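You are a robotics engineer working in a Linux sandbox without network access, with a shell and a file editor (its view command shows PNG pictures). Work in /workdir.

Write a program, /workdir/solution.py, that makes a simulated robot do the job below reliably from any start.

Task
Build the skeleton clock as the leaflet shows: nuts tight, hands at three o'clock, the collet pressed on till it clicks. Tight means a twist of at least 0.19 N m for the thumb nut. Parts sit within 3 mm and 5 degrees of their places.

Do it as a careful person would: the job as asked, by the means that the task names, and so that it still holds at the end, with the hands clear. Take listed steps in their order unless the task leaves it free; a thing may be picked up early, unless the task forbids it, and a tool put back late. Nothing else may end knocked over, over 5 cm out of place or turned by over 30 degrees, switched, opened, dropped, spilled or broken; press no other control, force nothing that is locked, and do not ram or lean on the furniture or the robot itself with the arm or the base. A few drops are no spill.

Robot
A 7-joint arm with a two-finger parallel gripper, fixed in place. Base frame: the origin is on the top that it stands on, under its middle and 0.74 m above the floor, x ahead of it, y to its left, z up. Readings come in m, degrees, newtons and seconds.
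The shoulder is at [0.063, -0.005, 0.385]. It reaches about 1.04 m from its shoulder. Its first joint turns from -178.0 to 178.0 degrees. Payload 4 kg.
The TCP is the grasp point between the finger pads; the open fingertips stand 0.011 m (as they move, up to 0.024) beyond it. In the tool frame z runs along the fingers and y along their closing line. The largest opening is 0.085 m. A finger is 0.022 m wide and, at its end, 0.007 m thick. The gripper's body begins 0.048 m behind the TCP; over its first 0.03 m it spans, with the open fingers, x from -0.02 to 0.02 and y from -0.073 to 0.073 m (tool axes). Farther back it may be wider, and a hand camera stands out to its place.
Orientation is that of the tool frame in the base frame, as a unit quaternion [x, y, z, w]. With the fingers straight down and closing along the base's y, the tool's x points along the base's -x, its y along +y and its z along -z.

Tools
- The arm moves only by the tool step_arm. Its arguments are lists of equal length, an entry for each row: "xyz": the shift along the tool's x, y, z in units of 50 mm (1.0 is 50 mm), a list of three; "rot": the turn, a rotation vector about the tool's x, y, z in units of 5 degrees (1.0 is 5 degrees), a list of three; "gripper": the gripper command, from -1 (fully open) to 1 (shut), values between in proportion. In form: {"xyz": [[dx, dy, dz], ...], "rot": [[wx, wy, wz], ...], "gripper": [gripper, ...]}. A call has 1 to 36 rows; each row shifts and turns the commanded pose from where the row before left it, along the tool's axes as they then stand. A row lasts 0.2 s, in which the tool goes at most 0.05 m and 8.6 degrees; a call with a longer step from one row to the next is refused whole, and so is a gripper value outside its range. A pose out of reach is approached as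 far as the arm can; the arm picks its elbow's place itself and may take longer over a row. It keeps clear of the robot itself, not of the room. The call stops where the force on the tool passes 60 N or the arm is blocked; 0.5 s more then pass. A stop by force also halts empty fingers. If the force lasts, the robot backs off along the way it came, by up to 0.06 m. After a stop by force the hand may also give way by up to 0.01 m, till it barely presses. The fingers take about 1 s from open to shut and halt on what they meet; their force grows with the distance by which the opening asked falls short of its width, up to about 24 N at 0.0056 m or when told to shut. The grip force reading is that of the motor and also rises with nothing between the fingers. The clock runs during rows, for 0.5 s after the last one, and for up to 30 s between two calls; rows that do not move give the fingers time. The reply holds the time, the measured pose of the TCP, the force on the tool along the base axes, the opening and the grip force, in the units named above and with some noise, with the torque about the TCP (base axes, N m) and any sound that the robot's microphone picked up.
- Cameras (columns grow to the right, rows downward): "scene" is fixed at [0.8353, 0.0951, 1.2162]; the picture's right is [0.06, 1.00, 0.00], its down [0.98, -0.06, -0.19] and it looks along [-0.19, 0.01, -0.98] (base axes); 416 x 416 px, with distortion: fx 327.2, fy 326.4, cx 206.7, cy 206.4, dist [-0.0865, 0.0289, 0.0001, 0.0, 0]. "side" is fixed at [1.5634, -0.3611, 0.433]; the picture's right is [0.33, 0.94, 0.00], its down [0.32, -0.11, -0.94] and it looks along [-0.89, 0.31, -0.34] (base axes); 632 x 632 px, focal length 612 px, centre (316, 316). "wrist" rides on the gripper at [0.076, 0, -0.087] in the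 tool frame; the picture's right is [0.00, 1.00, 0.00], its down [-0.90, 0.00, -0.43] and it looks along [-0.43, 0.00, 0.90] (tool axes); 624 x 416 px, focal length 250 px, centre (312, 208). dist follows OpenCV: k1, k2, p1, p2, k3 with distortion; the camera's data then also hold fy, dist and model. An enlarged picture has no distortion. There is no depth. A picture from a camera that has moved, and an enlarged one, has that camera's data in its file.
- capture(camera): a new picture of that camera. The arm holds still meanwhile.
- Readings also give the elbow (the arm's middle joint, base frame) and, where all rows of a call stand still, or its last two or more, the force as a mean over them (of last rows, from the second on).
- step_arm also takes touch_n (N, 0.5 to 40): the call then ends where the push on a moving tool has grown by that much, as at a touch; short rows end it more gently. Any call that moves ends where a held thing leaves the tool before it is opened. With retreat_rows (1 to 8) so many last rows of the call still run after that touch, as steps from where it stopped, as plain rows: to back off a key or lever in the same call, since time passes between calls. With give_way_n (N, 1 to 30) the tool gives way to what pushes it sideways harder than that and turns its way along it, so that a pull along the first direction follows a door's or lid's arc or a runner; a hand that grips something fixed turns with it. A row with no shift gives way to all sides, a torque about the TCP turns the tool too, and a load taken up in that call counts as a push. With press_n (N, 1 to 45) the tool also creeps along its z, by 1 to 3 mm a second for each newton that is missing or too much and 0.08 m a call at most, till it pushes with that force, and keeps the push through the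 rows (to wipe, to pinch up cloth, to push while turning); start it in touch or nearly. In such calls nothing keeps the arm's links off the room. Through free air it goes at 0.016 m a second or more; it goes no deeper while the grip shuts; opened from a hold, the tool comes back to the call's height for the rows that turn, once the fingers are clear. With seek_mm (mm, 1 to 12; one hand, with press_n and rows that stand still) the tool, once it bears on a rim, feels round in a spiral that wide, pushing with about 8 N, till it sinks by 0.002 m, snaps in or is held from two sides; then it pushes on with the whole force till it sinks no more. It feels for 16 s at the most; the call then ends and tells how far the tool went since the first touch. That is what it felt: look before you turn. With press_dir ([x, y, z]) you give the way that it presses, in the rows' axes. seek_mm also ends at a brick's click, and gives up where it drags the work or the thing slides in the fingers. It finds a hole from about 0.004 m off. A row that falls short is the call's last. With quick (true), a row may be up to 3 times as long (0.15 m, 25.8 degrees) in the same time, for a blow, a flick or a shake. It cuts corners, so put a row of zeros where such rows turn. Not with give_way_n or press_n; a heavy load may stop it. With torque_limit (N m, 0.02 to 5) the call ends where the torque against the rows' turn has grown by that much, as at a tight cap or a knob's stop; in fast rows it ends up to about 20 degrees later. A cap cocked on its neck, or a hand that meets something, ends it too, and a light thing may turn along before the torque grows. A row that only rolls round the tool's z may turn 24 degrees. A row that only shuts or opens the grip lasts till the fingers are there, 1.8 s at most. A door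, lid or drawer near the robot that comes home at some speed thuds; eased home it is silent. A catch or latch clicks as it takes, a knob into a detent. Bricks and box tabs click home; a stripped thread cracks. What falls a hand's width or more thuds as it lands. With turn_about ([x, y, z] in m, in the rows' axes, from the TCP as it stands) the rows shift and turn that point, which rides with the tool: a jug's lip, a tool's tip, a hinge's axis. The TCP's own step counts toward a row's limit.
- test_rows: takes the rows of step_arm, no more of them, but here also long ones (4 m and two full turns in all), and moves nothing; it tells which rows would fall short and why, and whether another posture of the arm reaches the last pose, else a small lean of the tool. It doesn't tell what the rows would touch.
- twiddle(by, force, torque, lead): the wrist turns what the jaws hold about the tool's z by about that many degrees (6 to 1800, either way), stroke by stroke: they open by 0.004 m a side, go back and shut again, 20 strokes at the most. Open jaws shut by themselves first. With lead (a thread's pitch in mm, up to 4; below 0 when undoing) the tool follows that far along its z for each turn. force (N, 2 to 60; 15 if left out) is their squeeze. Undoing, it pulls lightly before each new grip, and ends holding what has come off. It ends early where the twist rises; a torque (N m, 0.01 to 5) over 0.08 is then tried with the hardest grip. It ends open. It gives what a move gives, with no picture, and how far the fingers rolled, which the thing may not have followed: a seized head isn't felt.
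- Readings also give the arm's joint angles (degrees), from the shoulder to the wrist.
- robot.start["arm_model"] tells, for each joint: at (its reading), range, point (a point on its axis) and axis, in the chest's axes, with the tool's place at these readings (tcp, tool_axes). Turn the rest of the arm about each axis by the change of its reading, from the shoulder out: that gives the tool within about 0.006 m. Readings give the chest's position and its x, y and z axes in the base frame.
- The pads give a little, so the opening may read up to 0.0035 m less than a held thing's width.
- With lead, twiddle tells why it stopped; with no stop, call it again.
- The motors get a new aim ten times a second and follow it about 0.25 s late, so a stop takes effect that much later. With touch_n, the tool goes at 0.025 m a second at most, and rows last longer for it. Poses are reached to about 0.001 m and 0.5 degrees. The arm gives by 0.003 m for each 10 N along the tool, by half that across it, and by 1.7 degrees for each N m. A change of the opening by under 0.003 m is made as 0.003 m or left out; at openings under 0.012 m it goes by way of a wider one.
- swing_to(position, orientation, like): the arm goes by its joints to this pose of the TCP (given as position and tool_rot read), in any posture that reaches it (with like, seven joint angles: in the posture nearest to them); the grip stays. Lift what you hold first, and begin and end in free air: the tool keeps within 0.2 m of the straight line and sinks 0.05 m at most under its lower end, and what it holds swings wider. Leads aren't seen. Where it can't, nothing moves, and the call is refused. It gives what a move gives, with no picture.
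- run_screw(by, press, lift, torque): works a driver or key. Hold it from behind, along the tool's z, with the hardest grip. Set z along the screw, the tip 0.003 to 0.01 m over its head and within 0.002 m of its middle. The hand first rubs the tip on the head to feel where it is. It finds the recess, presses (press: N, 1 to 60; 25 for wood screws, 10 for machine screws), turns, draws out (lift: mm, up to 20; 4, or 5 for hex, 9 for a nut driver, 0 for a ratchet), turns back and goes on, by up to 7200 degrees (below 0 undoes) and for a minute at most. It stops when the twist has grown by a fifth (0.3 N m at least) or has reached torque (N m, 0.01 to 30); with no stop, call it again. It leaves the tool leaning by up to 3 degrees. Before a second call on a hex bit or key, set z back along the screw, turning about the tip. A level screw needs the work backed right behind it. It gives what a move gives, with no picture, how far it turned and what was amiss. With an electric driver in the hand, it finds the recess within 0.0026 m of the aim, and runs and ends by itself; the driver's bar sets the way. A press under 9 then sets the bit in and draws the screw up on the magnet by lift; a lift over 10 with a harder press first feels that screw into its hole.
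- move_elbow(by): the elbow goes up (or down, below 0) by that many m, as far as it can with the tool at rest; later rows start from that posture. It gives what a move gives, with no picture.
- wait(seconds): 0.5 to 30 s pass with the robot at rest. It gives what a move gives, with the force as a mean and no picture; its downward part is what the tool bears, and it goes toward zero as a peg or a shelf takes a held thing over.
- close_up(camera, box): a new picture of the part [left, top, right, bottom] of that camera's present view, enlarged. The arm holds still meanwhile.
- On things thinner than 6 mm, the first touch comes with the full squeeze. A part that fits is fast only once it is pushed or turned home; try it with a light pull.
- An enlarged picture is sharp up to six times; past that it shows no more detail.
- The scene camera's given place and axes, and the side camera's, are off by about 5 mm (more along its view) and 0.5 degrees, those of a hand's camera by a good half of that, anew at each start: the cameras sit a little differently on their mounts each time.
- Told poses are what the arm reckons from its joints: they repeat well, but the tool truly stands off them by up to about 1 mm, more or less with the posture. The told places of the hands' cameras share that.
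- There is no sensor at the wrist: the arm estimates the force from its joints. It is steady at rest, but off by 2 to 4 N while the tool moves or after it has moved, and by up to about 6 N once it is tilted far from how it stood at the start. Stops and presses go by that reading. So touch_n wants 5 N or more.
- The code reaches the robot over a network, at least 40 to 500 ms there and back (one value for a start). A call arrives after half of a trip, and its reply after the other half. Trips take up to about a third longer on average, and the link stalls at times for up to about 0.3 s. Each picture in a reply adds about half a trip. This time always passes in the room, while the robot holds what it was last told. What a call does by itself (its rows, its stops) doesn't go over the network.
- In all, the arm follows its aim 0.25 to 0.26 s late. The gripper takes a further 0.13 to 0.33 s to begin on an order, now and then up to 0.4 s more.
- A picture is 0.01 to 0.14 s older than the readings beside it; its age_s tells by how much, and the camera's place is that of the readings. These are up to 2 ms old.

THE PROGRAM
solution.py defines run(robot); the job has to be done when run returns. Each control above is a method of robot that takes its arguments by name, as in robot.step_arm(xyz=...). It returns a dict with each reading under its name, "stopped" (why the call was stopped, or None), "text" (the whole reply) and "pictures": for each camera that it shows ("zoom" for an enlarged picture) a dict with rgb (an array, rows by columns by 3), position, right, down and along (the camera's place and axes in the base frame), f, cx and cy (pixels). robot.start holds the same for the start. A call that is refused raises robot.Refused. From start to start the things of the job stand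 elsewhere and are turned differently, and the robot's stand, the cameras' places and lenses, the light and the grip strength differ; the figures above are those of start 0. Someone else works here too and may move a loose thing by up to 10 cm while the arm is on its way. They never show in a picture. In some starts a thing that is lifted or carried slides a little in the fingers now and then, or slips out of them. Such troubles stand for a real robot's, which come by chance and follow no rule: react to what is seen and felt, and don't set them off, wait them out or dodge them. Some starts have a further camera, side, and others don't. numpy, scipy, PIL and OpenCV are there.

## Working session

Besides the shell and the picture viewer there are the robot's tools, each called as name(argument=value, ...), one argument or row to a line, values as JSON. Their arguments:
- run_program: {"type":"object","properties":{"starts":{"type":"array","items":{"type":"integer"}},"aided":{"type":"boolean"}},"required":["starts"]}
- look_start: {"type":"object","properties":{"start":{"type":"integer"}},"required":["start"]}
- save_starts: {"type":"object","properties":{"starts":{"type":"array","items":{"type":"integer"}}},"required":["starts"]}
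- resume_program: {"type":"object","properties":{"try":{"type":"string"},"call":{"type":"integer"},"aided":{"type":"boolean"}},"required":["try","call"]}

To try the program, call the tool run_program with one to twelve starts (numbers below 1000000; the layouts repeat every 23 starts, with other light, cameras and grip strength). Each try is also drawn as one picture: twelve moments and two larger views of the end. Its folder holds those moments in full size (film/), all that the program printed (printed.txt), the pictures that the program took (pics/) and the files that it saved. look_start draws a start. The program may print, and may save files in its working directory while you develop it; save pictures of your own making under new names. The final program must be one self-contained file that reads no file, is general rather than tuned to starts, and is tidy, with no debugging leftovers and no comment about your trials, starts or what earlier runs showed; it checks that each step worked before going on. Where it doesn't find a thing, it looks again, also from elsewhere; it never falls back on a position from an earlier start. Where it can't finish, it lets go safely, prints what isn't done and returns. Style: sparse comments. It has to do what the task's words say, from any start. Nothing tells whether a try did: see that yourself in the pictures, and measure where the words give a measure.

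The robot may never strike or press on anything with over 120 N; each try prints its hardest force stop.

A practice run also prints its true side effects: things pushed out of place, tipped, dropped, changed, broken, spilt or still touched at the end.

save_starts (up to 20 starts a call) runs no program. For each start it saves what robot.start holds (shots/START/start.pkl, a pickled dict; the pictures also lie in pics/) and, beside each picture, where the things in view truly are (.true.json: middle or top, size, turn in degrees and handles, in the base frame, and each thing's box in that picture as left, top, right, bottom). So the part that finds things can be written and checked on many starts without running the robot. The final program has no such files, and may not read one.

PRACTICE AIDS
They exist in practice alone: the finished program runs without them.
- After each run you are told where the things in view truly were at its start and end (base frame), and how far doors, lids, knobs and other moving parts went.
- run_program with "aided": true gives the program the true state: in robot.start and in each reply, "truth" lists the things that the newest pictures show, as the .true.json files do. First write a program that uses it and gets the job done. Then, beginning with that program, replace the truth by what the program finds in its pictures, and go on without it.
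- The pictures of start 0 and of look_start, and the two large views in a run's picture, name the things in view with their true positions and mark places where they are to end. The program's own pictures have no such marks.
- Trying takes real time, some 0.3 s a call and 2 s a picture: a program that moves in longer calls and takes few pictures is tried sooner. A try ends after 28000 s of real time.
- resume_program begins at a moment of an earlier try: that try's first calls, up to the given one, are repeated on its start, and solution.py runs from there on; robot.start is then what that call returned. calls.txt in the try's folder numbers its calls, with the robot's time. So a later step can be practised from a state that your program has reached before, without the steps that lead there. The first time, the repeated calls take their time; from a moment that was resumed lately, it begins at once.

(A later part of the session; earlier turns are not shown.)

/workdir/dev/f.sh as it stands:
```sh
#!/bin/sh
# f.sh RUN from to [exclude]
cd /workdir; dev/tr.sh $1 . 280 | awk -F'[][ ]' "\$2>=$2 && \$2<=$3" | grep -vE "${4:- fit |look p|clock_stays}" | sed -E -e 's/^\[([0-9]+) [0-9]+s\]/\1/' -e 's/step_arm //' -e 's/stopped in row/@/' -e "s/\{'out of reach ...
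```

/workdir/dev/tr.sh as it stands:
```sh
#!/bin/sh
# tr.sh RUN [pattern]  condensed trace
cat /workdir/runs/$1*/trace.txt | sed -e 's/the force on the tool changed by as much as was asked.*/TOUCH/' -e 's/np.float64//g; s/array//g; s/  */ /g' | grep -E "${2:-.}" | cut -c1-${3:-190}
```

```bash
cd /workdir; for s in 108 109 100; do echo == $s; grep -E "twiddle|move_elbow|confirm nut" runs/032_start$s/trace.txt | grep -v "fit confirm" | sed -E "s/\{'by': ([0-9]+), 'force': 15, 'torque': ([0-9.]+), 'lead': 1.0\}/\1/; s/ +/ /g" | cut -c1-190; done; dev/f.sh 032_start104 355 430 'fit |look p|clock_st' 210 | head -70
```

```text
== 108
[284 660s] twiddle 0 1800 [434.4 -46.2 97.6] F [ 1.2 -0.7 -0.3] w 37.5 [ 27 51 51 122 -65 41 -161] {'fingers rolled': 930.0, 'strokes': 6}
[285 662s] move_elbow 0 {'by': 0.2} [434.6 -46.1 97.9] F [ 0.6 -1.1 0.7] w 37.5 [ 16 44 33 121 -51 29 -174] {'out of reach, approached as far as the arm can': 'row 1'}
[286 722s] twiddle 0 1800 [434.7 -45.5 96.6] F [0.8 0.3 2. ] w 37.5 [ 26 51 49 121 -63 41 -163] {'fingers rolled': 720.0, 'strokes': 5}
[287 724s] move_elbow 0 {'by': 0.2} [434.6 -46. 96.1] F [ 1.8 -0.6 0.9] w 37.5 [ 20 46 38 121 -55 33 -170] {'out of reach, approached as far as the arm can': 'row 1'}
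[288 778s] twiddle 0 1800 [434.3 -46.3 96.1] F [ 2.5 -0.7 -0.7] w 37.5 [ 16 45 34 120 -51 31 -113] the twist at the wrist rose to the torque asked for {'fingers rolled': 502.0, 'strokes': 5}
[289 794s] twiddle 0 45 [435. -45.7 96.2] F [ 1. -1. -0.3] w 37.5 [ 24 49 46 121 -61 39 -155] {'fingers rolled': 45.0, 'strokes': 2}
[291 796s] confirm nut OK [ 1. -0.5 0.1] yaw 113.9 lean 0.1
[292 798s] move_elbow 0 {'by': 0.2} [435.7 -45.5 130.5] F [ 1.1 -1.5 0.6] w 37.5 [ 18 40 37 119 -43 35 -172] {'out of reach, approached as far as the arm can': 'row 1'}
[313 905s] twiddle 0 1800 [513.9 37.9 98.7] F [ 0.8 -0.4 2.2] w 38.0 [ 34 53 46 106 -55 46 -159] {'fingers rolled': 930.0, 'strokes': 6}
[314 907s] move_elbow 0 {'by': 0.2} [513.8 37.8 98.8] F [1.3 0.3 0.9] w 38.0 [ 23 48 28 106 -37 36 -174] {'out of reach, approached as far as the arm can': 'row 1'}
[315 967s] twiddle 0 1800 [514.1 38.4 98.3] F [0.4 0.3 1.2] w 38.0 [ 33 53 45 107 -54 45 -160] {'fingers rolled': 720.0, 'strokes': 5}
[316 969s] move_elbow 0 {'by': 0.2} [513.8 38.4 98.2] F [ 2.2 -0.7 0.1] w 38.0 [ 25 48 32 106 -41 37 -170] {'out of reach, approached as far as the arm can': 'row 1'}
[317 1022s] twiddle 0 1800 [513.2 37.9 98.7] F [0.4 0.3 0.7] w 37.5 [ 27 49 35 107 -44 38 -131] the twist at the wrist rose to the torque asked for {'fingers rolled': 500.0, 'strokes': 5}
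[318 1051s] twiddle 0 45 [513.2 38.3 98.8] F [1.8 0.6 1.3] w 36.8 [ 26 49 32 106 -42 37 -122] {'fingers rolled': 45.0, 'strokes': 3}
[320 1053s] confirm nut OK [ 0.5 -0.2 0. ] yaw 168.1 lean 0.3
[321 1055s] move_elbow 0 {'by': 0.2} [512.8 38.3 132.8] F [ 0.9 -0.5 1.6] w 36.8 [ 20 42 22 106 -25 36 -136] {'out of reach, approached as far as the arm can': 'row 1'}
[371 1221s] twiddle 0 1800 [ 558. -162.2 98.5] F [0.9 0.7 0.2] w 37.5 [ 9 59 47 92 -52 53 -156] {'fingers rolled': 910.0, 'strokes': 6}
[372 1223s] move_elbow 0 {'by': 0.2} [ 557.8 -162.9 98.5] F [-0.8 0.1 -0.7] w 37.5 [ -2 53 27 92 -31 43 -171] {'out of reach, approached as far as the arm can': 'row 1'}
[373 1283s] twiddle 0 1800 [ 559.1 -162.7 97.2] F [0.9 0.8 1.7] w 37.5 [ 8 58 46 91 -50 52 -159] {'fingers rolled': 720.0, 'strokes': 5}
[374 1285s] move_elbow 0 {'by': 0.2} [ 559.4 -163. 97.6] F [0.9 0.6 0.3] w 37.5 [ -3 53 26 91 -30 43 -173] {'out of reach, approached as far as the arm can': 'row 1'}
[375 1349s] twiddle 0 1800 [ 557.9 -162.3 96.9] F [ 1.1 -1. -0.3] w 37.5 [ -8 51 16 91 -17 40 -73] the twist at the wrist rose to the torque asked for {'fingers rolled': 502.0, 'strokes': 6}
[376 1357s] twiddle 0 45 [ 558. -162.3 97. ] F [-0.7 -1.4 0.1] w 37.5 [ 1 54 32 92 -35 44 -105] {'fingers rolled': 45.0, 'strokes': 1}
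[378 1359s] confirm nut OK [0.6 0.2 0. ] yaw 173.5 lean 0.1
[379 1361s] move_elbow 0 {'by': 0.2} [ 557.9 -161.9 130.7] F [-0.5 -0.4 0.3] w 37.5 [ -6 48 19 91 -18 44 -118] {'out of reach, approached as far as the arm can': 'row 1'}
[428 1534s] twiddle 0 1800 [637.4 -78.3 97.8] F [ 0.9 -0.8 0.7] w 38.0 [ 12 61 40 78 -43 56 -160] {'fingers rolled': 910.0, 'strokes': 6}
[429 1536s] move_elbow 0 {'by': 0.2} [637.3 -78.4 97.8] F [-1.1 -1.4 -0.5] w 38.0 [ 4 58 23 77 -26 50 -170] {'out of reach, approached as far as the arm can': 'row 1'}
[430 1609s] twiddle 0 1800 [636.9 -78.1 97.4] F [ 0.7 0. -0.1] w 38.0 [ 13 62 42 78 -45 56 -159] {'fingers rolled': 900.0, 'strokes': 6}
[431 1611s] move_elbow 0 {'by': 0.2} [636.7 -78.4 97.4] F [ 1.4 -0.4 1.2] w 38.0 [ 5 57 24 78 -26 50 -171] {'out of reach, approached as far as the arm can': 'row 1'}
[432 1670s] twiddle 0 1800 [636.9 -77.9 98. ] F [-0.1 0.1 0.8] w 37.5 [ -9 56 -2 77 2 47 -33] the twist at the wrist rose to the torque asked for {'fingers rolled': 372.0, 'strokes': 6}
[433 1686s] twiddle 0 45 [637.1 -78.1 97.9] F [-0.5 0.6 0.6] w 37.5 [ -7 56 1 77 -1 46 -40] the twist at the wrist rose to the torque asked for {'fingers rolled': 37.0, 'strokes': 2}
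[435 1688s] confirm nut OK [-0. -0.2 -0. ] yaw 138.0 lean 0.1
[478 1780s] move_elbow 0 {'by': 0.2} [544.4 -42.4 133.5] F [0. 0.6 0.5] w 20.7 [ 20 54 12 88 24 57 -131] {'out of reach, approached as far as the arm can': 'row 1'}
[481 1787s] move_elbow 0 {'by': 0.2} [ 472.3 -140.9 203. ] F [-0.6 -0.3 0.4] w 20.7 [-31 33 -17 105 13 44 2] {'out of reach, approached as far as the arm can': 'row 1'}
[488 1802s] move_elbow 0 {'by': 0.2} [499.4 -75.1 203.5] F [ 0.2 -0.6 1. ] w 20.7 [-13 33 -5 103 3 44 66] {'out of reach, approached as far as the arm can': 'row 1'}
== 109
[227 504s] move_elbow 0 {'by': 0.2} [ 496.1 -467.6 63.2] F [-0.2 6.2 0.8] w 19.2 [-88 85 -25 98 65 -53 14] 
[230 518s] move_elbow 0 {'by': 0.2} [ 492.9 -531.4 133.8] F [-0.8 0.4 0.1] w 59.6 [-54 68 -8 41 8 72 4] {'out of reach, approached as far as the arm can': 'row 1'}
[308 755s] twiddle 0 1800 [498.3 -36.2 98.3] F [-0.1 0.6 0.1] w 37.6 [ 28 54 50 110 -59 46 -159] {'fingers rolled': 930.0, 'strokes': 6}
[309 756s] move_elbow 0 {'by': 0.2} [498.6 -36.2 98.5] F [-0.8 -0.4 -0.1] w 37.6 [ 18 48 33 110 -43 35 -172] {'out of reach, approached as far as the arm can': 'row 1'}
[310 817s] twiddle 0 1800 [498.7 -36.1 96.6] F [-1.1 -1.4 0.2] w 37.6 [ 27 54 49 110 -57 44 -161] {'fingers rolled': 720.0, 'strokes': 5}
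[311 818s] move_elbow 0 {'by': 0.2} [499. -36.3 97. ] F [-1.2 0.3 -0.7] w 37.6 [ 17 48 32 109 -41 34 -174] {'out of reach, approached as far as the arm can': 'row 1'}
[312 873s] twiddle 0 1800 [498.2 -36.3 95.5] F [-1.5 -1. -0.4] w 36.9 [ 16 48 30 109 -40 34 -113] the twist at the wrist rose to the torque asked for {'fingers rolled': 502.0, 'strokes': 5}
[313 889s] twiddle 0 45 [498.5 -36.2 95.3] F [-0.2 -0.2 0.4] w 38.0 [ 24 51 43 110 -53 41 -146] {'fingers rolled': 45.0, 'strokes': 2}
[315 891s] confirm nut OK [ 0.1 0.6 -0. ] yaw 33.2 lean 0.3
[316 893s] move_elbow 0 {'by': 0.2} [498.1 -36. 129.9] F [-1.1 0.4 -0.8] w 38.0 [ 10 41 21 109 -24 34 -171] {'out of reach, approached as far as the arm can': 'row 1'}
[332 993s] twiddle 0 1800 [416.5 44.1 98.7] F [-1.5 1.7 -0.9] w 36.4 [ 38 48 46 124 -63 38 -161] {'fingers rolled': 940.0, 'strokes': 6}
[333 995s] move_elbow 0 {'by': 0.2} [416.5 44.1 98.8] F [-0.5 0.7 -0.2] w 36.4 [ 29 43 33 124 -53 29 -171] {'out of reach, approached as far as the arm can': 'row 1'}
[334 1055s] twiddle 0 1800 [415.8 44.2 96.7] F [-0.8 -0.1 -0.7] w 37.6 [ 37 48 46 124 -64 39 -160] {'fingers rolled': 720.0, 'strokes': 5}
[335 1056s] move_elbow 0 {'by': 0.2} [415.8 44. 96.8] F [-0.1 0.6 -0.6] w 37.6 [ 28 43 32 124 -53 29 -170] {'out of reach, approached as far as the arm can': 'row 1'}
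[336 1120s] twiddle 0 1800 [416.2 44.1 96.1] F [-0.5 -0.3 0.6] w 37.6 [ 15 41 14 124 -34 21 -70] the twist at the wrist rose to the torque asked for {'fingers rolled': 508.0, 'strokes': 6}
[337 1128s] twiddle 0 45 [416.5 44.2 96.2] F [ 0.1 0.4 -0.1] w 36.4 [ 25 43 28 124 -51 27 -98] {'fingers rolled': 45.0, 'strokes': 1}
[339 1129s] confirm nut OK [-0.4 0.3 -0. ] yaw 78.1 lean 0.1
[340 1132s] move_elbow 0 {'by': 0.2} [417.2 42.6 129.1] F [-1.2 0.3 -1.7] w 36.4 [ 15 35 14 123 -24 25 -124] {'out of reach, approached as far as the arm can': 'row 1'}
[360 1235s] twiddle 0 1800 [617.9 85.1 99.9] F [-1. -1. -0.5] w 37.6 [ 31 60 42 82 -44 55 -162] {'fingers rolled': 910.0, 'strokes': 6}
[361 1236s] move_elbow 0 {'by': 0.2} [618.4 85.2 100.2] F [-1.2 -0.3 -1.4] w 37.6 [ 22 56 24 81 -25 48 -175] {'out of reach, approached as far as the arm can': 'row 1'}
[362 1296s] twiddle 0 1800 [617.7 85.1 97.4] F [-1.3 -0.2 -0.1] w 37.6 [ 30 60 40 82 -43 55 -162] {'fingers rolled': 720.0, 'strokes': 5}
[363 1298s] move_elbow 0 {'by': 0.2} [618. 85. 97.6] F [-0.2 0.2 -0.3] w 37.6 [ 21 56 23 81 -25 48 -175] {'out of reach, approached as far as the arm can': 'row 1'}
[364 1362s] twiddle 0 1800 [616.8 85.1 96.4] F [-0.2 0.6 -1.2] w 37.6 [ 8 55 -2 80 2 45 -36] the twist at the wrist rose to the torque asked for {'fingers rolled': 553.0, 'strokes': 6}
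[365 1370s] twiddle 0 45 [617.2 84.9 96.2] F [-1.1 0.1 -0.3] w 37.6 [ 16 55 14 81 -15 46 -68] {'fingers rolled': 45.0, 'strokes': 1}
[367 1372s] confirm nut OK [-0.9 0.2 -0.1] yaw -121.7 lean 0.3
[386 1470s] twiddle 0 1800 [534.9 166.3 98.9] F [-1.5 -0.7 -0.5] w 37.2 [ 46 57 46 96 -51 51 -163] {'fingers rolled': 930.0, 'strokes': 6}
[387 1472s] move_elbow 0 {'by': 0.2} [535.1 166.2 99.2] F [-0.7 -0.4 -0.6] w 37.2 [ 38 52 31 96 -37 43 -174] {'out of reach, approached as far as the arm can': 'row 1'}
[388 1533s] twiddle 0 1800 [535.6 166. 97.9] F [-2.2 0.6 -1. ] w 37.2 [ 45 56 43 96 -49 48 -164] {'fingers rolled': 720.0, 'strokes': 5}
[389 1535s] move_elbow 0 {'by': 0.2} [536. 166. 98.2] F [-1.6 0.6 -1.2] w 37.2 [ 37 51 29 96 -35 41 -175] {'out of reach, approached as far as the arm can': 'row 1'}
[390 1598s] twiddle 0 1800 [534.7 166.8 97. ] F [-0.5 -0.7 -0.4] w 36.4 [ 35 51 26 96 -32 40 -117] the twist at the wrist rose to the torque asked for {'fingers rolled': 513.0, 'strokes': 6}
[391 1613s] twiddle 0 45 [534.4 166.5 96.9] F [-1.4 0.5 -0.8] w 37.6 [ 43 54 38 96 -45 45 -156] {'fingers rolled': 45.0, 'strokes': 2}
[393 1615s] confirm nut OK [-0.5 0.4 -0. ] yaw 56.3 lean 0.2
[394 1617s] move_elbow 0 {'by': 0.2} [534.6 166.3 130.3] F [-0.8 0.1 -1.6] w 37.6 [ 35 47 25 96 -26 43 -171] {'out of reach, approached as far as the arm can': 'row 1'}
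[398 1637s] move_elbow 0 {'by': 0.2} [258.7 240.2 137.8] F [0.6 0.1 0.6] w 60.4 [ 36 32 -19 131 28 21 17] {'out of reach, approached as far as the arm can': 'row 1'}
== 100
[15 58s] move_elbow 0 {'by': 0.2} [531.7 -11.3 205.3] F [ 0.7 -0.4 1.1] w 85.3 [ 9 35 16 99 -12 48 -58] {'out of reach, approached as far as the arm can': 'row 1'}
[258 716s] twiddle 0 1800 [464.5 -46.6 99.6] F [-0.6 -0.2 -0.1] w 37.7 [ 27 53 51 116 -61 44 -160] {'fingers rolled': 920.0, 'strokes': 6}
[259 718s] move_elbow 0 {'by': 0.2} [464.7 -46.6 99.9] F [-0.2 -0.9 -0.3] w 37.7 [ 17 46 34 115 -47 33 -172] {'out of reach, approached as far as the arm can': 'row 1'}
[260 779s] twiddle 0 1800 [464.5 -46.7 97.7] F [1.1 0.4 0.3] w 37.7 [ 26 52 49 116 -60 43 -160] {'fingers rolled': 720.0, 'strokes': 5}
[261 781s] move_elbow 0 {'by': 0.2} [464.6 -46.9 97.6] F [1.2 0.9 0.7] w 37.7 [ 14 45 30 115 -44 31 -175] {'out of reach, approached as far as the arm can': 'row 1'}
[262 857s] twiddle 0 1800 [464.5 -47. 96.2] F [ 0.5 -0.5 -1.3] w 37.7 [ 2 43 13 115 -20 25 -59] the twist at the wrist rose to the torque asked for {'fingers rolled': 570.0, 'strokes': 7}
[263 865s] twiddle 0 45 [464.6 -46.6 96.2] F [-0.7 -0.4 0. ] w 36.5 [ 12 45 27 115 -40 29 -85] {'fingers rolled': 45.0, 'strokes': 1}
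[265 867s] confirm nut OK [-0.5 0.1 0. ] yaw 163.0 lean 0.1
[266 870s] move_elbow 0 {'by': 0.2} [464.9 -46.5 130.3] F [ 0. -0.2 0.1] w 36.5 [ -4 38 3 114 -4 28 -119] {'out of reach, approached as far as the arm can': 'row 1'}
[285 978s] twiddle 0 1800 [544. 38.3 98.6] F [0.8 1.6 0.3] w 37.7 [ 31 55 45 99 -51 49 -161] {'fingers rolled': 920.0, 'strokes': 6}
[286 980s] move_elbow 0 {'by': 0.2} [544.2 38.5 98.8] F [ 1.5 0.3 -0.3] w 37.7 [ 24 51 31 99 -37 42 -172] {'out of reach, approached as far as the arm can': 'row 1'}
[287 1040s] twiddle 0 1800 [543.5 38.1 96.5] F [0.9 0. 0.8] w 37.7 [ 31 55 45 100 -52 49 -160] {'fingers rolled': 720.0, 'strokes': 5}
[288 1042s] move_elbow 0 {'by': 0.2} [543.5 37.7 96.9] F [ 0.5 -0.2 0.4] w 37.7 [ 23 51 30 99 -38 41 -171] {'out of reach, approached as far as the arm can': 'row 1'}
[289 1111s] twiddle 0 1800 [543.5 38.6 95.3] F [-1.8 -0.2 0.3] w 36.8 [ 16 49 18 99 -25 37 -80] the twist at the wrist rose to the torque asked for {'fingers rolled': 615.0, 'strokes': 6}
[290 1120s] twiddle 0 45 [543.5 38.7 95. ] F [ 0.6 -1.4 1. ] w 37.7 [ 24 52 32 99 -40 42 -113] {'fingers rolled': 45.0, 'strokes': 1}
[292 1122s] confirm nut OK [-0.5 0.4 -0. ] yaw -143.4 lean 0.0
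[293 1125s] move_elbow 0 {'by': 0.2} [544.3 38.6 129.6] F [-0.2 -0.4 0.9] w 37.7 [ 17 45 20 98 -23 41 -126] {'out of reach, approached as far as the arm can': 'row 1'}
[314 1234s] twiddle 0 1800 [ 589.3 -162.1 99.5] F [-1.3 -0.4 0. ] w 37.7 [ 6 60 45 84 -48 57 -159] {'fingers rolled': 910.0, 'strokes': 6}
[315 1236s] move_elbow 0 {'by': 0.2} [ 589.7 -162.3 100. ] F [-1.5 0.1 -0.7] w 37.7 [ -4 55 24 83 -28 48 -173] {'out of reach, approached as far as the arm can': 'row 1'}
[316 1296s] twiddle 0 1800 [ 590.2 -162.8 98.2] F [-0.8 0.7 -0.7] w 37.7 [ 5 60 43 83 -47 56 -160] {'fingers rolled': 720.0, 'strokes': 5}
[317 1298s] move_elbow 0 {'by': 0.2} [ 590.5 -162.9 98. ] F [-0.4 1.1 0. ] w 37.7 [ -2 56 29 83 -33 50 -169] {'out of reach, approached as far as the arm can': 'row 1'}
[318 1363s] twiddle 0 1800 [ 590.1 -162.8 96.1] F [-0.1 1. 1.7] w 37.7 [-16 54 3 82 -5 45 -30] the twist at the wrist rose to the torque asked for {'fingers rolled': 553.0, 'strokes': 6}
[319 1371s] twiddle 0 45 [ 589.7 -162.8 95.9] F [-0.2 0.5 0.2] w 37.7 [ -8 55 17 83 -21 47 -64] {'fingers rolled': 45.0, 'strokes': 1}
[321 1373s] confirm nut OK [-0. -0. 0.] yaw -91.6 lean 0.1
[389 1622s] twiddle 0 1800 [667.9 -76.6 100.5] F [0.5 0.2 0.5] w 37.7 [ 12 65 42 68 -42 62 -160] {'fingers rolled': 900.0, 'strokes': 6}
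[390 1624s] move_elbow 0 {'by': 0.2} [667.4 -76.4 100.4] F [0.6 1. 0.8] w 37.7 [ 3 61 22 68 -23 56 -172] {'out of reach, approached as far as the arm can': 'row 1'}
[391 1684s] twiddle 0 1800 [668.9 -76.9 98.2] F [ 0. 0.6 -0.1] w 36.5 [ 10 64 38 68 -40 61 -162] {'fingers rolled': 720.0, 'strokes': 5}
[392 1686s] move_elbow 0 {'by': 0.2} [669.8 -77.2 99.1] F [-0.4 0.6 -0.9] w 36.5 [ 0 60 17 67 -18 55 -174] {'out of reach, approached as far as the arm can': 'row 1'}
[393 1762s] twiddle 0 1800 [668.8 -77.1 97.9] F [ 0. 0.4 -0.5] w 37.7 [ 0 60 14 67 -15 55 -68] {'fingers rolled': 608.0, 'strokes': 7}
[394 1775s] twiddle 0 1800 [668.6 -76.9 97.9] F [-0.3 -0.1 0.9] w 36.8 [ 1 60 17 68 -18 55 -76] the twist at the wrist rose to the torque asked for {'fingers rolled': 2.0, 'strokes': 2}
[395 1783s] twiddle 0 45 [668.6 -76.3 98. ] F [-1.9 -0.6 -0.8] w 37.7 [ 5 62 27 68 -29 57 -115] {'fingers rolled': 45.0, 'strokes': 1}
[397 1785s] confirm nut OK [-0. 0.5 -0. ] yaw 142.4 lean 0.1
[444 1909s] move_elbow 0 {'by': 0.2} [584.2 -58.4 139.3] F [ 2.1 0.6 -0.9] w 20.3 [ 8 60 20 64 -7 76 -147] {'out of reach, approached as far as the arm can': 'row 1'}
[489 2017s] move_elbow 0 {'by': 0.2} [566.3 -65.3 163.3] F [-0.6 0.1 -0.1] w 20.9 [-18 44 -17 93 16 44 -3] {'out of reach, approached as far as the arm can': 'row 1'}
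355 gauged nut [-0.5 0.1 0.7] [-0.1 2. 0. ] 0.85 
356 8 [424.7 -50. 113.3] F [-1.1 -0.9 0.4] w 24.9 [-11 39 -6 120 12 24 24] 
357 gauged nut [ 0. -0. -0.2] [-0.2 -1.2 0. ] 0.70 
358 3 [424.7 -50. 110.4] F [-0.9 -0.8 -1.2] w 24.9 [-12 39 -6 121 12 21 25] 
359 3 [424.6 -51. 110.3] F [-1. -1. -1.6] w 24.9 [-12 39 -6 121 12 22 25] 
360 5 T [424.5 -51.1 107.6] F [-1.5 -0.9 0.5] w 24.9 [-12 39 -6 121 12 21 25] @ 3: TOUCH
361 4 T [424.7 -51.1 107.5] F [-0.2 -1.7 0.5] w 24.9 [-12 39 -6 121 12 21 25] @ 3: TOUCH
362 4 {'press_n': 8, 'seek_mm': 4, 'press_dir': [0.015050388171091564, -0.002386281284908373, 0.999883888997882]} [427.8 -50.8 103.8] F [-2.1 0.4 8.9] w 24.9 [-12 40 -6 121 12 21 25] {'the tool went since the f
363 3 T [427.8 -50.8 103.6] F [-3.4 0.5 15.9] w 24.9 [-12 40 -6 121 12 21 25] 
364 twiddle 0 {'by': 1800, 'force': 15, 'torque': 0.25, 'lead': 1.0} [417.1 -51.3 104.1] F [-2.9 -0.9 -2.1] w 0.0 [ 0 39 12 123 -20 21 -24] the grip shut on nothing {'fingers rolled': 260.0, 'strokes': 2}
364 release at [-61.4 96.5 75.8]
364 SETBACK the nut slipped out
364 STEP nut cpu 415
365 15 [ 461.3 -123.8 205. ] F [-1.3 -0.6 -1. ] w 40.1 [-13 30 6 108 -5 42 18] 
367 16 [489.6 6.4 205.7] F [-0.9 0.4 0.7] w 40.1 [ 17 32 24 107 -18 44 -52] 
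369 15 [429.5 -22. 192.1] F [-1.6 -0.1 0.6] w 40.1 [ -3 22 1 132 -3 12 3] 
371 15 [486. -56.9 205. ] F [-0.2 -1.8 -1.7] w 40.1 [-21 33 -19 106 15 44 56] 
373 16 [474.2 75.7 204.6] F [-0.4 -1.2 -0.9] w 40.1 [ 10 30 -1 108 1 42 -14] 
375 8 [502.9 -26.3 208.9] F [-1.2 -1.1 -1.3] w 40.1 [-4 39 0 90 0 62 0] 
376 seating [ 1.5 -2.7 1.6] [-1.4 -2.5 0.2] drift [ 1.5 -0.1]
377 12 [ 389.8 -133.3 127. ] F [-1.4 -2. 0.7] w 60.0 [-22 35 1 124 -1 22 15] 
379 11 [443.5 40.5 129.2] F [-2.2 -2. 0.2] w 60.0 [ 9 37 4 118 -5 26 -8] 
380 identified 10s nut [445. -14.4 55.7] lean 67 1.10 2
380 SETBACK no way to take the nut
380 STEP nut cpu 514
381 6 [428.5 65.9 162. ] F [ 0. -1.2 -0.8] w 60.0 [ 13 31 4 119 -4 30 -9] 
383 10 [ 418.4 -103. 151.2] F [-0.9 -0.1 -0.9] w 60.0 [-16 33 1 120 -2 28 15] 
384 SETBACK that is the collet
385 20 [ 196.7 -196.4 448.6] F [ 0.5 -1.4 -0.1] w 60.0 [-26 -12 23 108 4 83 -7] 
394 overview p394
394 discover 2s leaflet:1.28 
394 discover 5s ring:1.25 
394 discover 0s nut:0.91 MISSING ['nut']
394 discover 1s fallen nut:0.57/69@244,560 
395 17 [ 297. -109.6 108.9] F [-1.7 0.5 -1.7] w 60.0 [-24 34 2 141 -9 4 -6] 
396 identified 0s nut [365.1 -54.6 -0. ] lean 0 1.01 1
396 grasp 0.9s cost 7.5 [-10.1 309.9 26.8 60. 0. -0. ] -> [ -8.1 367.8 95.3 1.2 -0.1 -0.3] hold at [-0. -0. -4.5] 
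397 26 [364.2 -53.7 60.8] F [-0.9 -0.3 0.1] w 44.8 [-11 45 -2 133 29 3 31] 
398 grasp 1.4s cost 6.3 [-10.2 310.1 27.3 60. 0. -0. ] -> [ -8.1 367.8 95.3 1.1 -0.1 -0.3] hold at [-0. 0. -4.5] 
399 3 [365. -53.9 42. ] F [ 0.1 -1.3 0.6] w 31.9 [-10 48 0 132 30 0 31] 
400 4 T [365. -54.2 26.9] F [ 0.7 -0.5 0.4] w 31.9 [ -9 51 2 132 29 -3 31] 
401 1 [364.9 -54.1 26.9] F [-0.5 -1.8 0.4] w 24.9 [ -9 51 2 132 29 -4 31] 
402 3 [364.8 -54.1 48.9] F [-1.2 -0.1 -1.7] w 24.9 [-10 47 0 133 30 0 31] 
403 15 [424.4 -50.1 156.9] F [-0.4 0.9 -1.4] w 24.9 [ -8 31 -1 121 2 28 -1] 
404 gauged nut [-0.4 0.2 0.7] [-0.1 2.1 0. ] 0.84 
405 8 [424.4 -51.1 113. ] F [-0.7 -2.9 -0.9] w 24.9 [ -9 38 -1 120 2 24 -1] 
406 gauged nut [-0.1 -0. -0.1] [ 0.1 -1.7 -0. ] 0.60 
407 3 [424.7 -50. 109.8] F [-1.5 1.8 -1.2] w 24.9 [ -8 38 -1 121 2 20 -1] 
408 3 [424.7 -51. 109.5] F [-0.7 1.3 -1. ] w 24.9 [ -8 38 -1 121 2 20 -1] 
409 5 T [424.6 -51. 106.8] F [ 0.2 -1. -0.9] w 24.9 [ -8 39 -1 122 2 20 -1] @ 3: TOUCH
410 4 T [424.6 -51. 106.7] F [-0.8 0. -0.1] w 24.9 [ -8 39 -1 122 2 20 -1] @ 2: TOUCH
411 4 {'press_n': 8, 'seek_mm': 4, 'press_dir': [0.0037445392136467655, -0.004240610647933303, 0.9999839976956681]} [425.7 -51.2 104.4] F [-1. 1.1 6. ] w 24.3 [ -9 39 -1 122 2 19 0] {'the tool went since the fi
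412 4 T [425.9 -51.5 103. ] F [-1.1 2.7 10.8] w 24.3 [ -9 40 -1 122 2 19 0] 
413 twiddle 0 {'by': 1800, 'force': 15, 'torque': 0.25, 'lead': 1.0} [419.7 -48.3 103.9] F [ 0. -1.2 -0.5] w 0.0 [ 5 40 17 123 -28 22 -44] the grip shut on nothing {'fingers rolled': 232.0, 'strokes': 3}
413 release at [-57.6 95.5 76.4]
413 SETBACK the nut slipped out
413 STEP nut cpu 532
414 19 [ 462.3 -123.8 205.3] F [ 0.1 -0.5 -0.9] w 40.1 [-13 30 6 108 -4 42 18] 
416 16 [490.5 5.6 206.1] F [-0.6 -1.4 -0.6] w 40.1 [ 17 32 24 107 -18 44 -52] 
418 15 [429.2 -21.6 191.7] F [-0.1 -0.8 -0.3] w 40.1 [ -3 22 1 132 -3 12 3] 
420 15 [486.3 -57.3 205.3] F [-1.2 -0.9 -0.9] w 40.1 [-21 33 -19 106 14 44 56] 
422 16 [474.4 75.7 205.4] F [-1. -1.3 -0.8] w 40.1 [ 10 30 0 108 0 42 -14] 
424 8 [503.6 -25.6 208.8] F [ 0.3 0. -0.1] w 40.1 [-3 39 0 90 0 62 0] 
425 seating [ 1.5 -2.7 1.6] [-1.4 -2.5 0.2] drift [ 1.5 -0.1]
426 12 [ 392.3 -130.3 126.9] F [-0.5 -0.3 -1.6] w 60.0 [-21 35 1 123 -1 22 15] 
428 12 [436.5 57.4 179.9] F [ 1.1 -1.9 0.2] w 60.0 [ 10 30 2 117 -1 34 -12] 
429 identified 9s nut [423.6 -52.1 68.1] lean 0 0.64 2
429 grasp 2.0s cost 7.6 [ -8.2 367.3 94.9 -15. 0. -0. ] -> [ -8.1 367.7 95.3 3.1 -0.1 -0.3] hold at [-0. 0. -4.5] 
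430 9 [423.1 -51.1 129.8] F [1.1 1.2 0.4] w 44.8 [ -5 35 5 122 -6 23 -9] 
```

```bash
cd /workdir; dev/f.sh 032_start104 262 276 'fit |look p|clock_st' 230; dev/f.sh 032_start104 430 470 'fit |look p|clock_st' 210 | head -40;  dev/f.sh 032_start104 289 292 'fallen_near|triangulate' 200
```

```text
262 1 [ 397.1 -159.4 36.2] F [-1.7 -0.8 0.5] w 24.3 [-28 50 -3 121 13 10 3] 
263 3 [ 396.6 -159.3 58.3] F [-0.4 -1.8 -1.6] w 24.3 [-28 47 -4 121 13 13 3] 
264 13 [424. -51.2 156.8] F [ 0.6 0.1 -0.1] w 24.3 [-13 32 -7 120 8 28 -6] 
265 gauged nut [-0.3 0.1 0.7] [-0.1 1.2 0. ] 0.78 
266 8 [424.5 -50.8 113. ] F [-0.8 -1. -1.1] w 24.3 [-12 38 -5 120 8 23 -7] 
267 gauged nut [-0.1 0. -0.2] [-0.2 -1.1 0. ] 0.66 
268 3 [424.3 -51. 109.9] F [-1.1 -0.4 -1.1] w 24.3 [-12 39 -5 121 9 21 -7] 
269 5 T [423.9 -51.3 101.1] F [-2.2 -1. 2.5] w 24.3 [-12 40 -4 122 9 19 -7] 
270 twiddle 0 {'by': 1800, 'force': 15, 'torque': 0.25, 'lead': 1.0} [423.4 -51.3 98.8] F [-1.7 -0.2 -0.7] w 37.6 [ 25 50 50 123 -66 41 -155] {'fingers rolled': 940.0, 'strokes': 6}
271 move_elbow 0 {'by': 0.2} [423.7 -51.3 98.9] F [ 0. -1.4 -0.1] w 37.6 [ 12 43 30 123 -49 27 -170] OOR 'row 1'}
272 twiddle 0 {'by': 1800, 'force': 15, 'torque': 0.25, 'lead': 1.0} [423.1 -51.1 97.1] F [ 0.6 -1.3 -0.1] w 37.6 [ 23 49 47 124 -65 38 -156] {'fingers rolled': 900.0, 'strokes': 6}
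273 move_elbow 0 {'by': 0.2} [423.3 -51.2 97.2] F [-0.8 -0.4 0.7] w 37.6 [ 9 42 25 123 -46 24 -174] OOR 'row 1'}
274 twiddle 0 {'by': 1800, 'force': 15, 'torque': 0.25, 'lead': 1.0} [423.6 -51.1 97.1] F [-1.2 -1.2 -0.4] w 38.0 [ 6 41 21 123 -41 22 -95] it turns too hard, or the strokes slip, at about 0.22 N m {'fingers rolled': 416.0, 'strok
274 release at [-56.7 89.5 69.4]
275 5 [423.2 -51. 130.7] F [ 0.1 -0.7 -0.3] w 38.0 [ 10 37 27 123 -37 28 -98] 
276 confirm nut OK [ 0.1 -0.2 0. ] yaw 164.0 lean 0.0
276 STEP nut cpu 168
430 9 [423.1 -51.1 129.8] F [1.1 1.2 0.4] w 44.8 [ -5 35 5 122 -6 23 -9] 
431 grasp 1.6s cost 7.5 [ -8.1 367.3 94.9 -15. 0. -0. ] -> [ -8.1 367.7 95.3 3.1 -0.1 -0.3] hold at [-0. -0. -4.5] 
432 3 [423.9 -51.1 109.8] F [0.1 0.9 0.7] w 31.9 [ -5 38 4 122 -7 20 -8] 
433 3 [423.9 -51.1 110. ] F [-0.1 0.9 0.6] w 31.9 [ -5 38 4 122 -7 20 -8] 
434 3 [422.9 -51. 110.3] F [-1.8 -1.1 0. ] w 31.9 [ -6 38 3 122 -7 20 -8] 
435 5 T [423.5 -50.7 95.5] F [-0.9 -0.2 -0.4] w 31.9 [ -6 40 4 122 -7 18 -8] 
436 1 [423.5 -50.7 95.6] F [-0.8 0. -0.8] w 24.9 [ -6 40 4 122 -7 18 -8] 
437 twiddle 0 {'by': 1800, 'force': 15, 'torque': 0.25, 'lead': 1.0} [423.8 -51.2 96.8] F [-1. 0.7 0.2] w 38.0 [ 17 45 36 123 -56 31 -98] {'fingers rolled': 678.0, 'strokes': 8}
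438 move_elbow 0 {'by': 0.2} [423.9 -51.3 96.6] F [-1.3 -0.6 -1.1] w 38.0 [ -4 40 6 122 -13 18 -139] OOR 'row 1'}
439 twiddle 0 {'by': 1800, 'force': 15, 'torque': 0.25, 'lead': 1.0} [424.2 -50.8 96.7] F [-0.2 0.1 -1.1] w 37.6 [ -4 40 6 122 -12 19 -126] the twist at the wrist rose to the torque asked for {'fingers rolled':
440 twiddle 0 {'by': 45, 'force': 15, 'torque': 0.32, 'lead': 1.0} [424.6 -51.2 96.9] F [-2. 1. -0.7] w 37.6 [ 10 42 26 122 -44 25 -140] {'fingers rolled': 45.0, 'strokes': 1}
440 release at [-57.9 89.4 69. ]
441 5 [424.6 -51.1 130.7] F [-0.1 -0.1 -0.4] w 37.6 [ 14 38 31 122 -39 31 -144] 
442 confirm nut OK [ 0. 0.3 -0. ] yaw 129.4 lean 0.2
442 STEP nut cpu 577
443 move_elbow 0 {'by': 0.2} [424.7 -51.2 130.7] F [-0.6 -0.5 -0.4] w 37.6 [ 9 37 24 122 -31 28 -152] OOR 'row 1'}
444 27 [ 307.7 -253.8 119.8] F [-1.8 -0.9 0.3] w 59.7 [-54 37 -12 124 20 21 -39] 
445 identified 0s nut [ 392.1 -232.7 9. ] lean 0 0.99 1
445 grasp 1.6s cost 8.4 [-35. 405.5 35.8 -15. 0. -0. ] -> [ 7.1 419.5 94.6 -8.9 -0.1 -0.3] hold at [-0. -0. -4.5] 
446 9 [ 391.1 -231.8 70.3] F [-0.3 -0.8 0.9] w 44.8 [-43 47 -11 115 24 20 -37] 
447 grasp 1.7s cost 7.7 [-35.1 405.6 36.3 -15. 0. -0. ] -> [ 7.1 419.5 94.6 -8.9 -0.1 -0.3] hold at [-0. 0. -4.5] 
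448 3 [ 392. -231.8 51.6] F [-1.8 0.4 -1.5] w 31.5 [-42 49 -9 115 24 18 -38] 
449 5 T [ 391.5 -231.4 36.3] F [-1.2 -0.1 0.1] w 31.5 [-41 51 -8 115 24 16 -38] 
450 1 [ 391.5 -231.4 36.5] F [-1.1 -0.2 0.5] w 24.9 [-41 51 -8 115 24 16 -38] 
451 3 [ 391.3 -231.7 58.9] F [-0.4 0.2 -2.1] w 24.9 [-43 48 -11 115 26 19 -40] 
452 25 [475.4 53. 156. ] F [-0.4 -2.5 -1.7] w 24.9 [-11 39 -27 110 28 38 -35] 
453 gauged nut [-0.4 0.2 0.4] [0. 2.4 0. ] 0.86 
454 8 [477.4 52.9 112.5] F [ 0. -1.9 -0.7] w 24.9 [-10 45 -25 108 31 35 -37] 
455 gauged nut [-0.4 -0. 0.2] [ 0.1 -1.6 -0. ] 0.71 
456 3 [476.7 53.1 109.7] F [-1.1 0.4 -0.4] w 24.9 [ -9 45 -24 110 32 33 -39] 
457 5 T [476.3 52.9 101.5] F [-2. -0.7 4.2] w 24.9 [ -8 46 -23 110 33 32 -39] 
458 twiddle 0 {'by': 1800, 'force': 15, 'torque': 0.25, 'lead': 1.0} [475.8 53. 98.6] F [ 1. 0.5 -1.1] w 37.6 [ 39 52 49 113 -58 45 -166] {'fingers rolled': 930.0, 'strokes': 6}
459 move_elbow 0 {'by': 0.2} [475.7 53. 98.3] F [ 0.6 -1.5 0.2] w 37.6 [ 32 48 38 112 -49 37 -174] OOR 'row 1'}
460 twiddle 0 {'by': 1800, 'force': 15, 'torque': 0.25, 'lead': 1.0} [476.8 52.1 96.8] F [ 0.4 -0.2 0.2] w 37.6 [ 38 52 47 113 -58 44 -166] {'fingers rolled': 720.0, 'strokes': 5}
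461 move_elbow 0 {'by': 0.2} [476.1 51.8 97. ] F [-1.8 0.1 -0.5] w 37.6 [ 31 48 37 113 -49 37 -174] OOR 'row 1'}
462 twiddle 0 {'by': 1800, 'force': 15, 'torque': 0.25, 'lead': 1.0} [476.3 52. 96.8] F [ 1.3 0. -0.9] w 37.2 [ 22 45 23 112 -33 31 -75] {'fingers rolled': 596.0, 'strokes': 6}
463 twiddle 0 {'by': 1800, 'force': 15, 'torque': 0.25, 'lead': 1.0} [476.8 52.7 97.1] F [ 0.6 -0.7 -1.5] w 38.0 [ 6 44 -1 111 0 27 -8] the twist at the wrist rose to the torque asked for {'fingers rolled': 216
464 twiddle 0 {'by': 45, 'force': 15, 'torque': 0.32, 'lead': 1.0} [476.3 52.7 97. ] F [-0.9 -0.9 -1.2] w 38.0 [ 14 44 10 111 -16 28 -38] {'fingers rolled': 45.0, 'strokes': 1}
464 release at [58. 90.6 69.7]
465 5 [477. 52.6 130.7] F [-1.4 -0.3 -0.7] w 38.0 [ 15 39 12 111 -15 33 -39] 
289 8 [420.3 35.2 179. ] F [-2. 0.3 0.4] w 60.0 [ 1 28 -6 120 6 32 -19] 
290 look p290 f 552
290 fit refresh leaflet #661 [383.2 148.4 0. ] yaw 38.9 lean 0.0 moved [-5.8 0.7 0. ] 3.1 score 0.00
290 fit <genexpr> nut #662 [403.3 -76.3 16. ] yaw -0.0 lean 0.0 moved [ 1.5 -1.3 -0. ] 0.0 score 0.36
290 fit <genexpr> nut #663 [424.5 -51.3 68.3] yaw 0.0 lean 0.0 moved [-0.4 -0.2 -0. ] 0.0 score 0.68
290 fit <genexpr> collet #664 [427.4 -49.5 16. ] yaw -0.0 lean 0.0 moved [-0.4 -0.1 0. ] 0.0 score 0.64
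290 fit <genexpr> collet #665 [436.2 -32.2 68.3] yaw 0.0 lean 0.0 moved [ 0.3 0.3 -0. ] 0.0 score 0.32
291 9 [ 409.5 -109.9 168.2] F [-0.5 -1.9 1.6] w 60.0 [-24 30 -8 120 8 30 6] 
292 look p292 f 643
292 identified 9s nut [439.7 -27.5 55.3] lean 79 0.98 2
292 SETBACK no way to take the nut
292 STEP nut cpu 273
```

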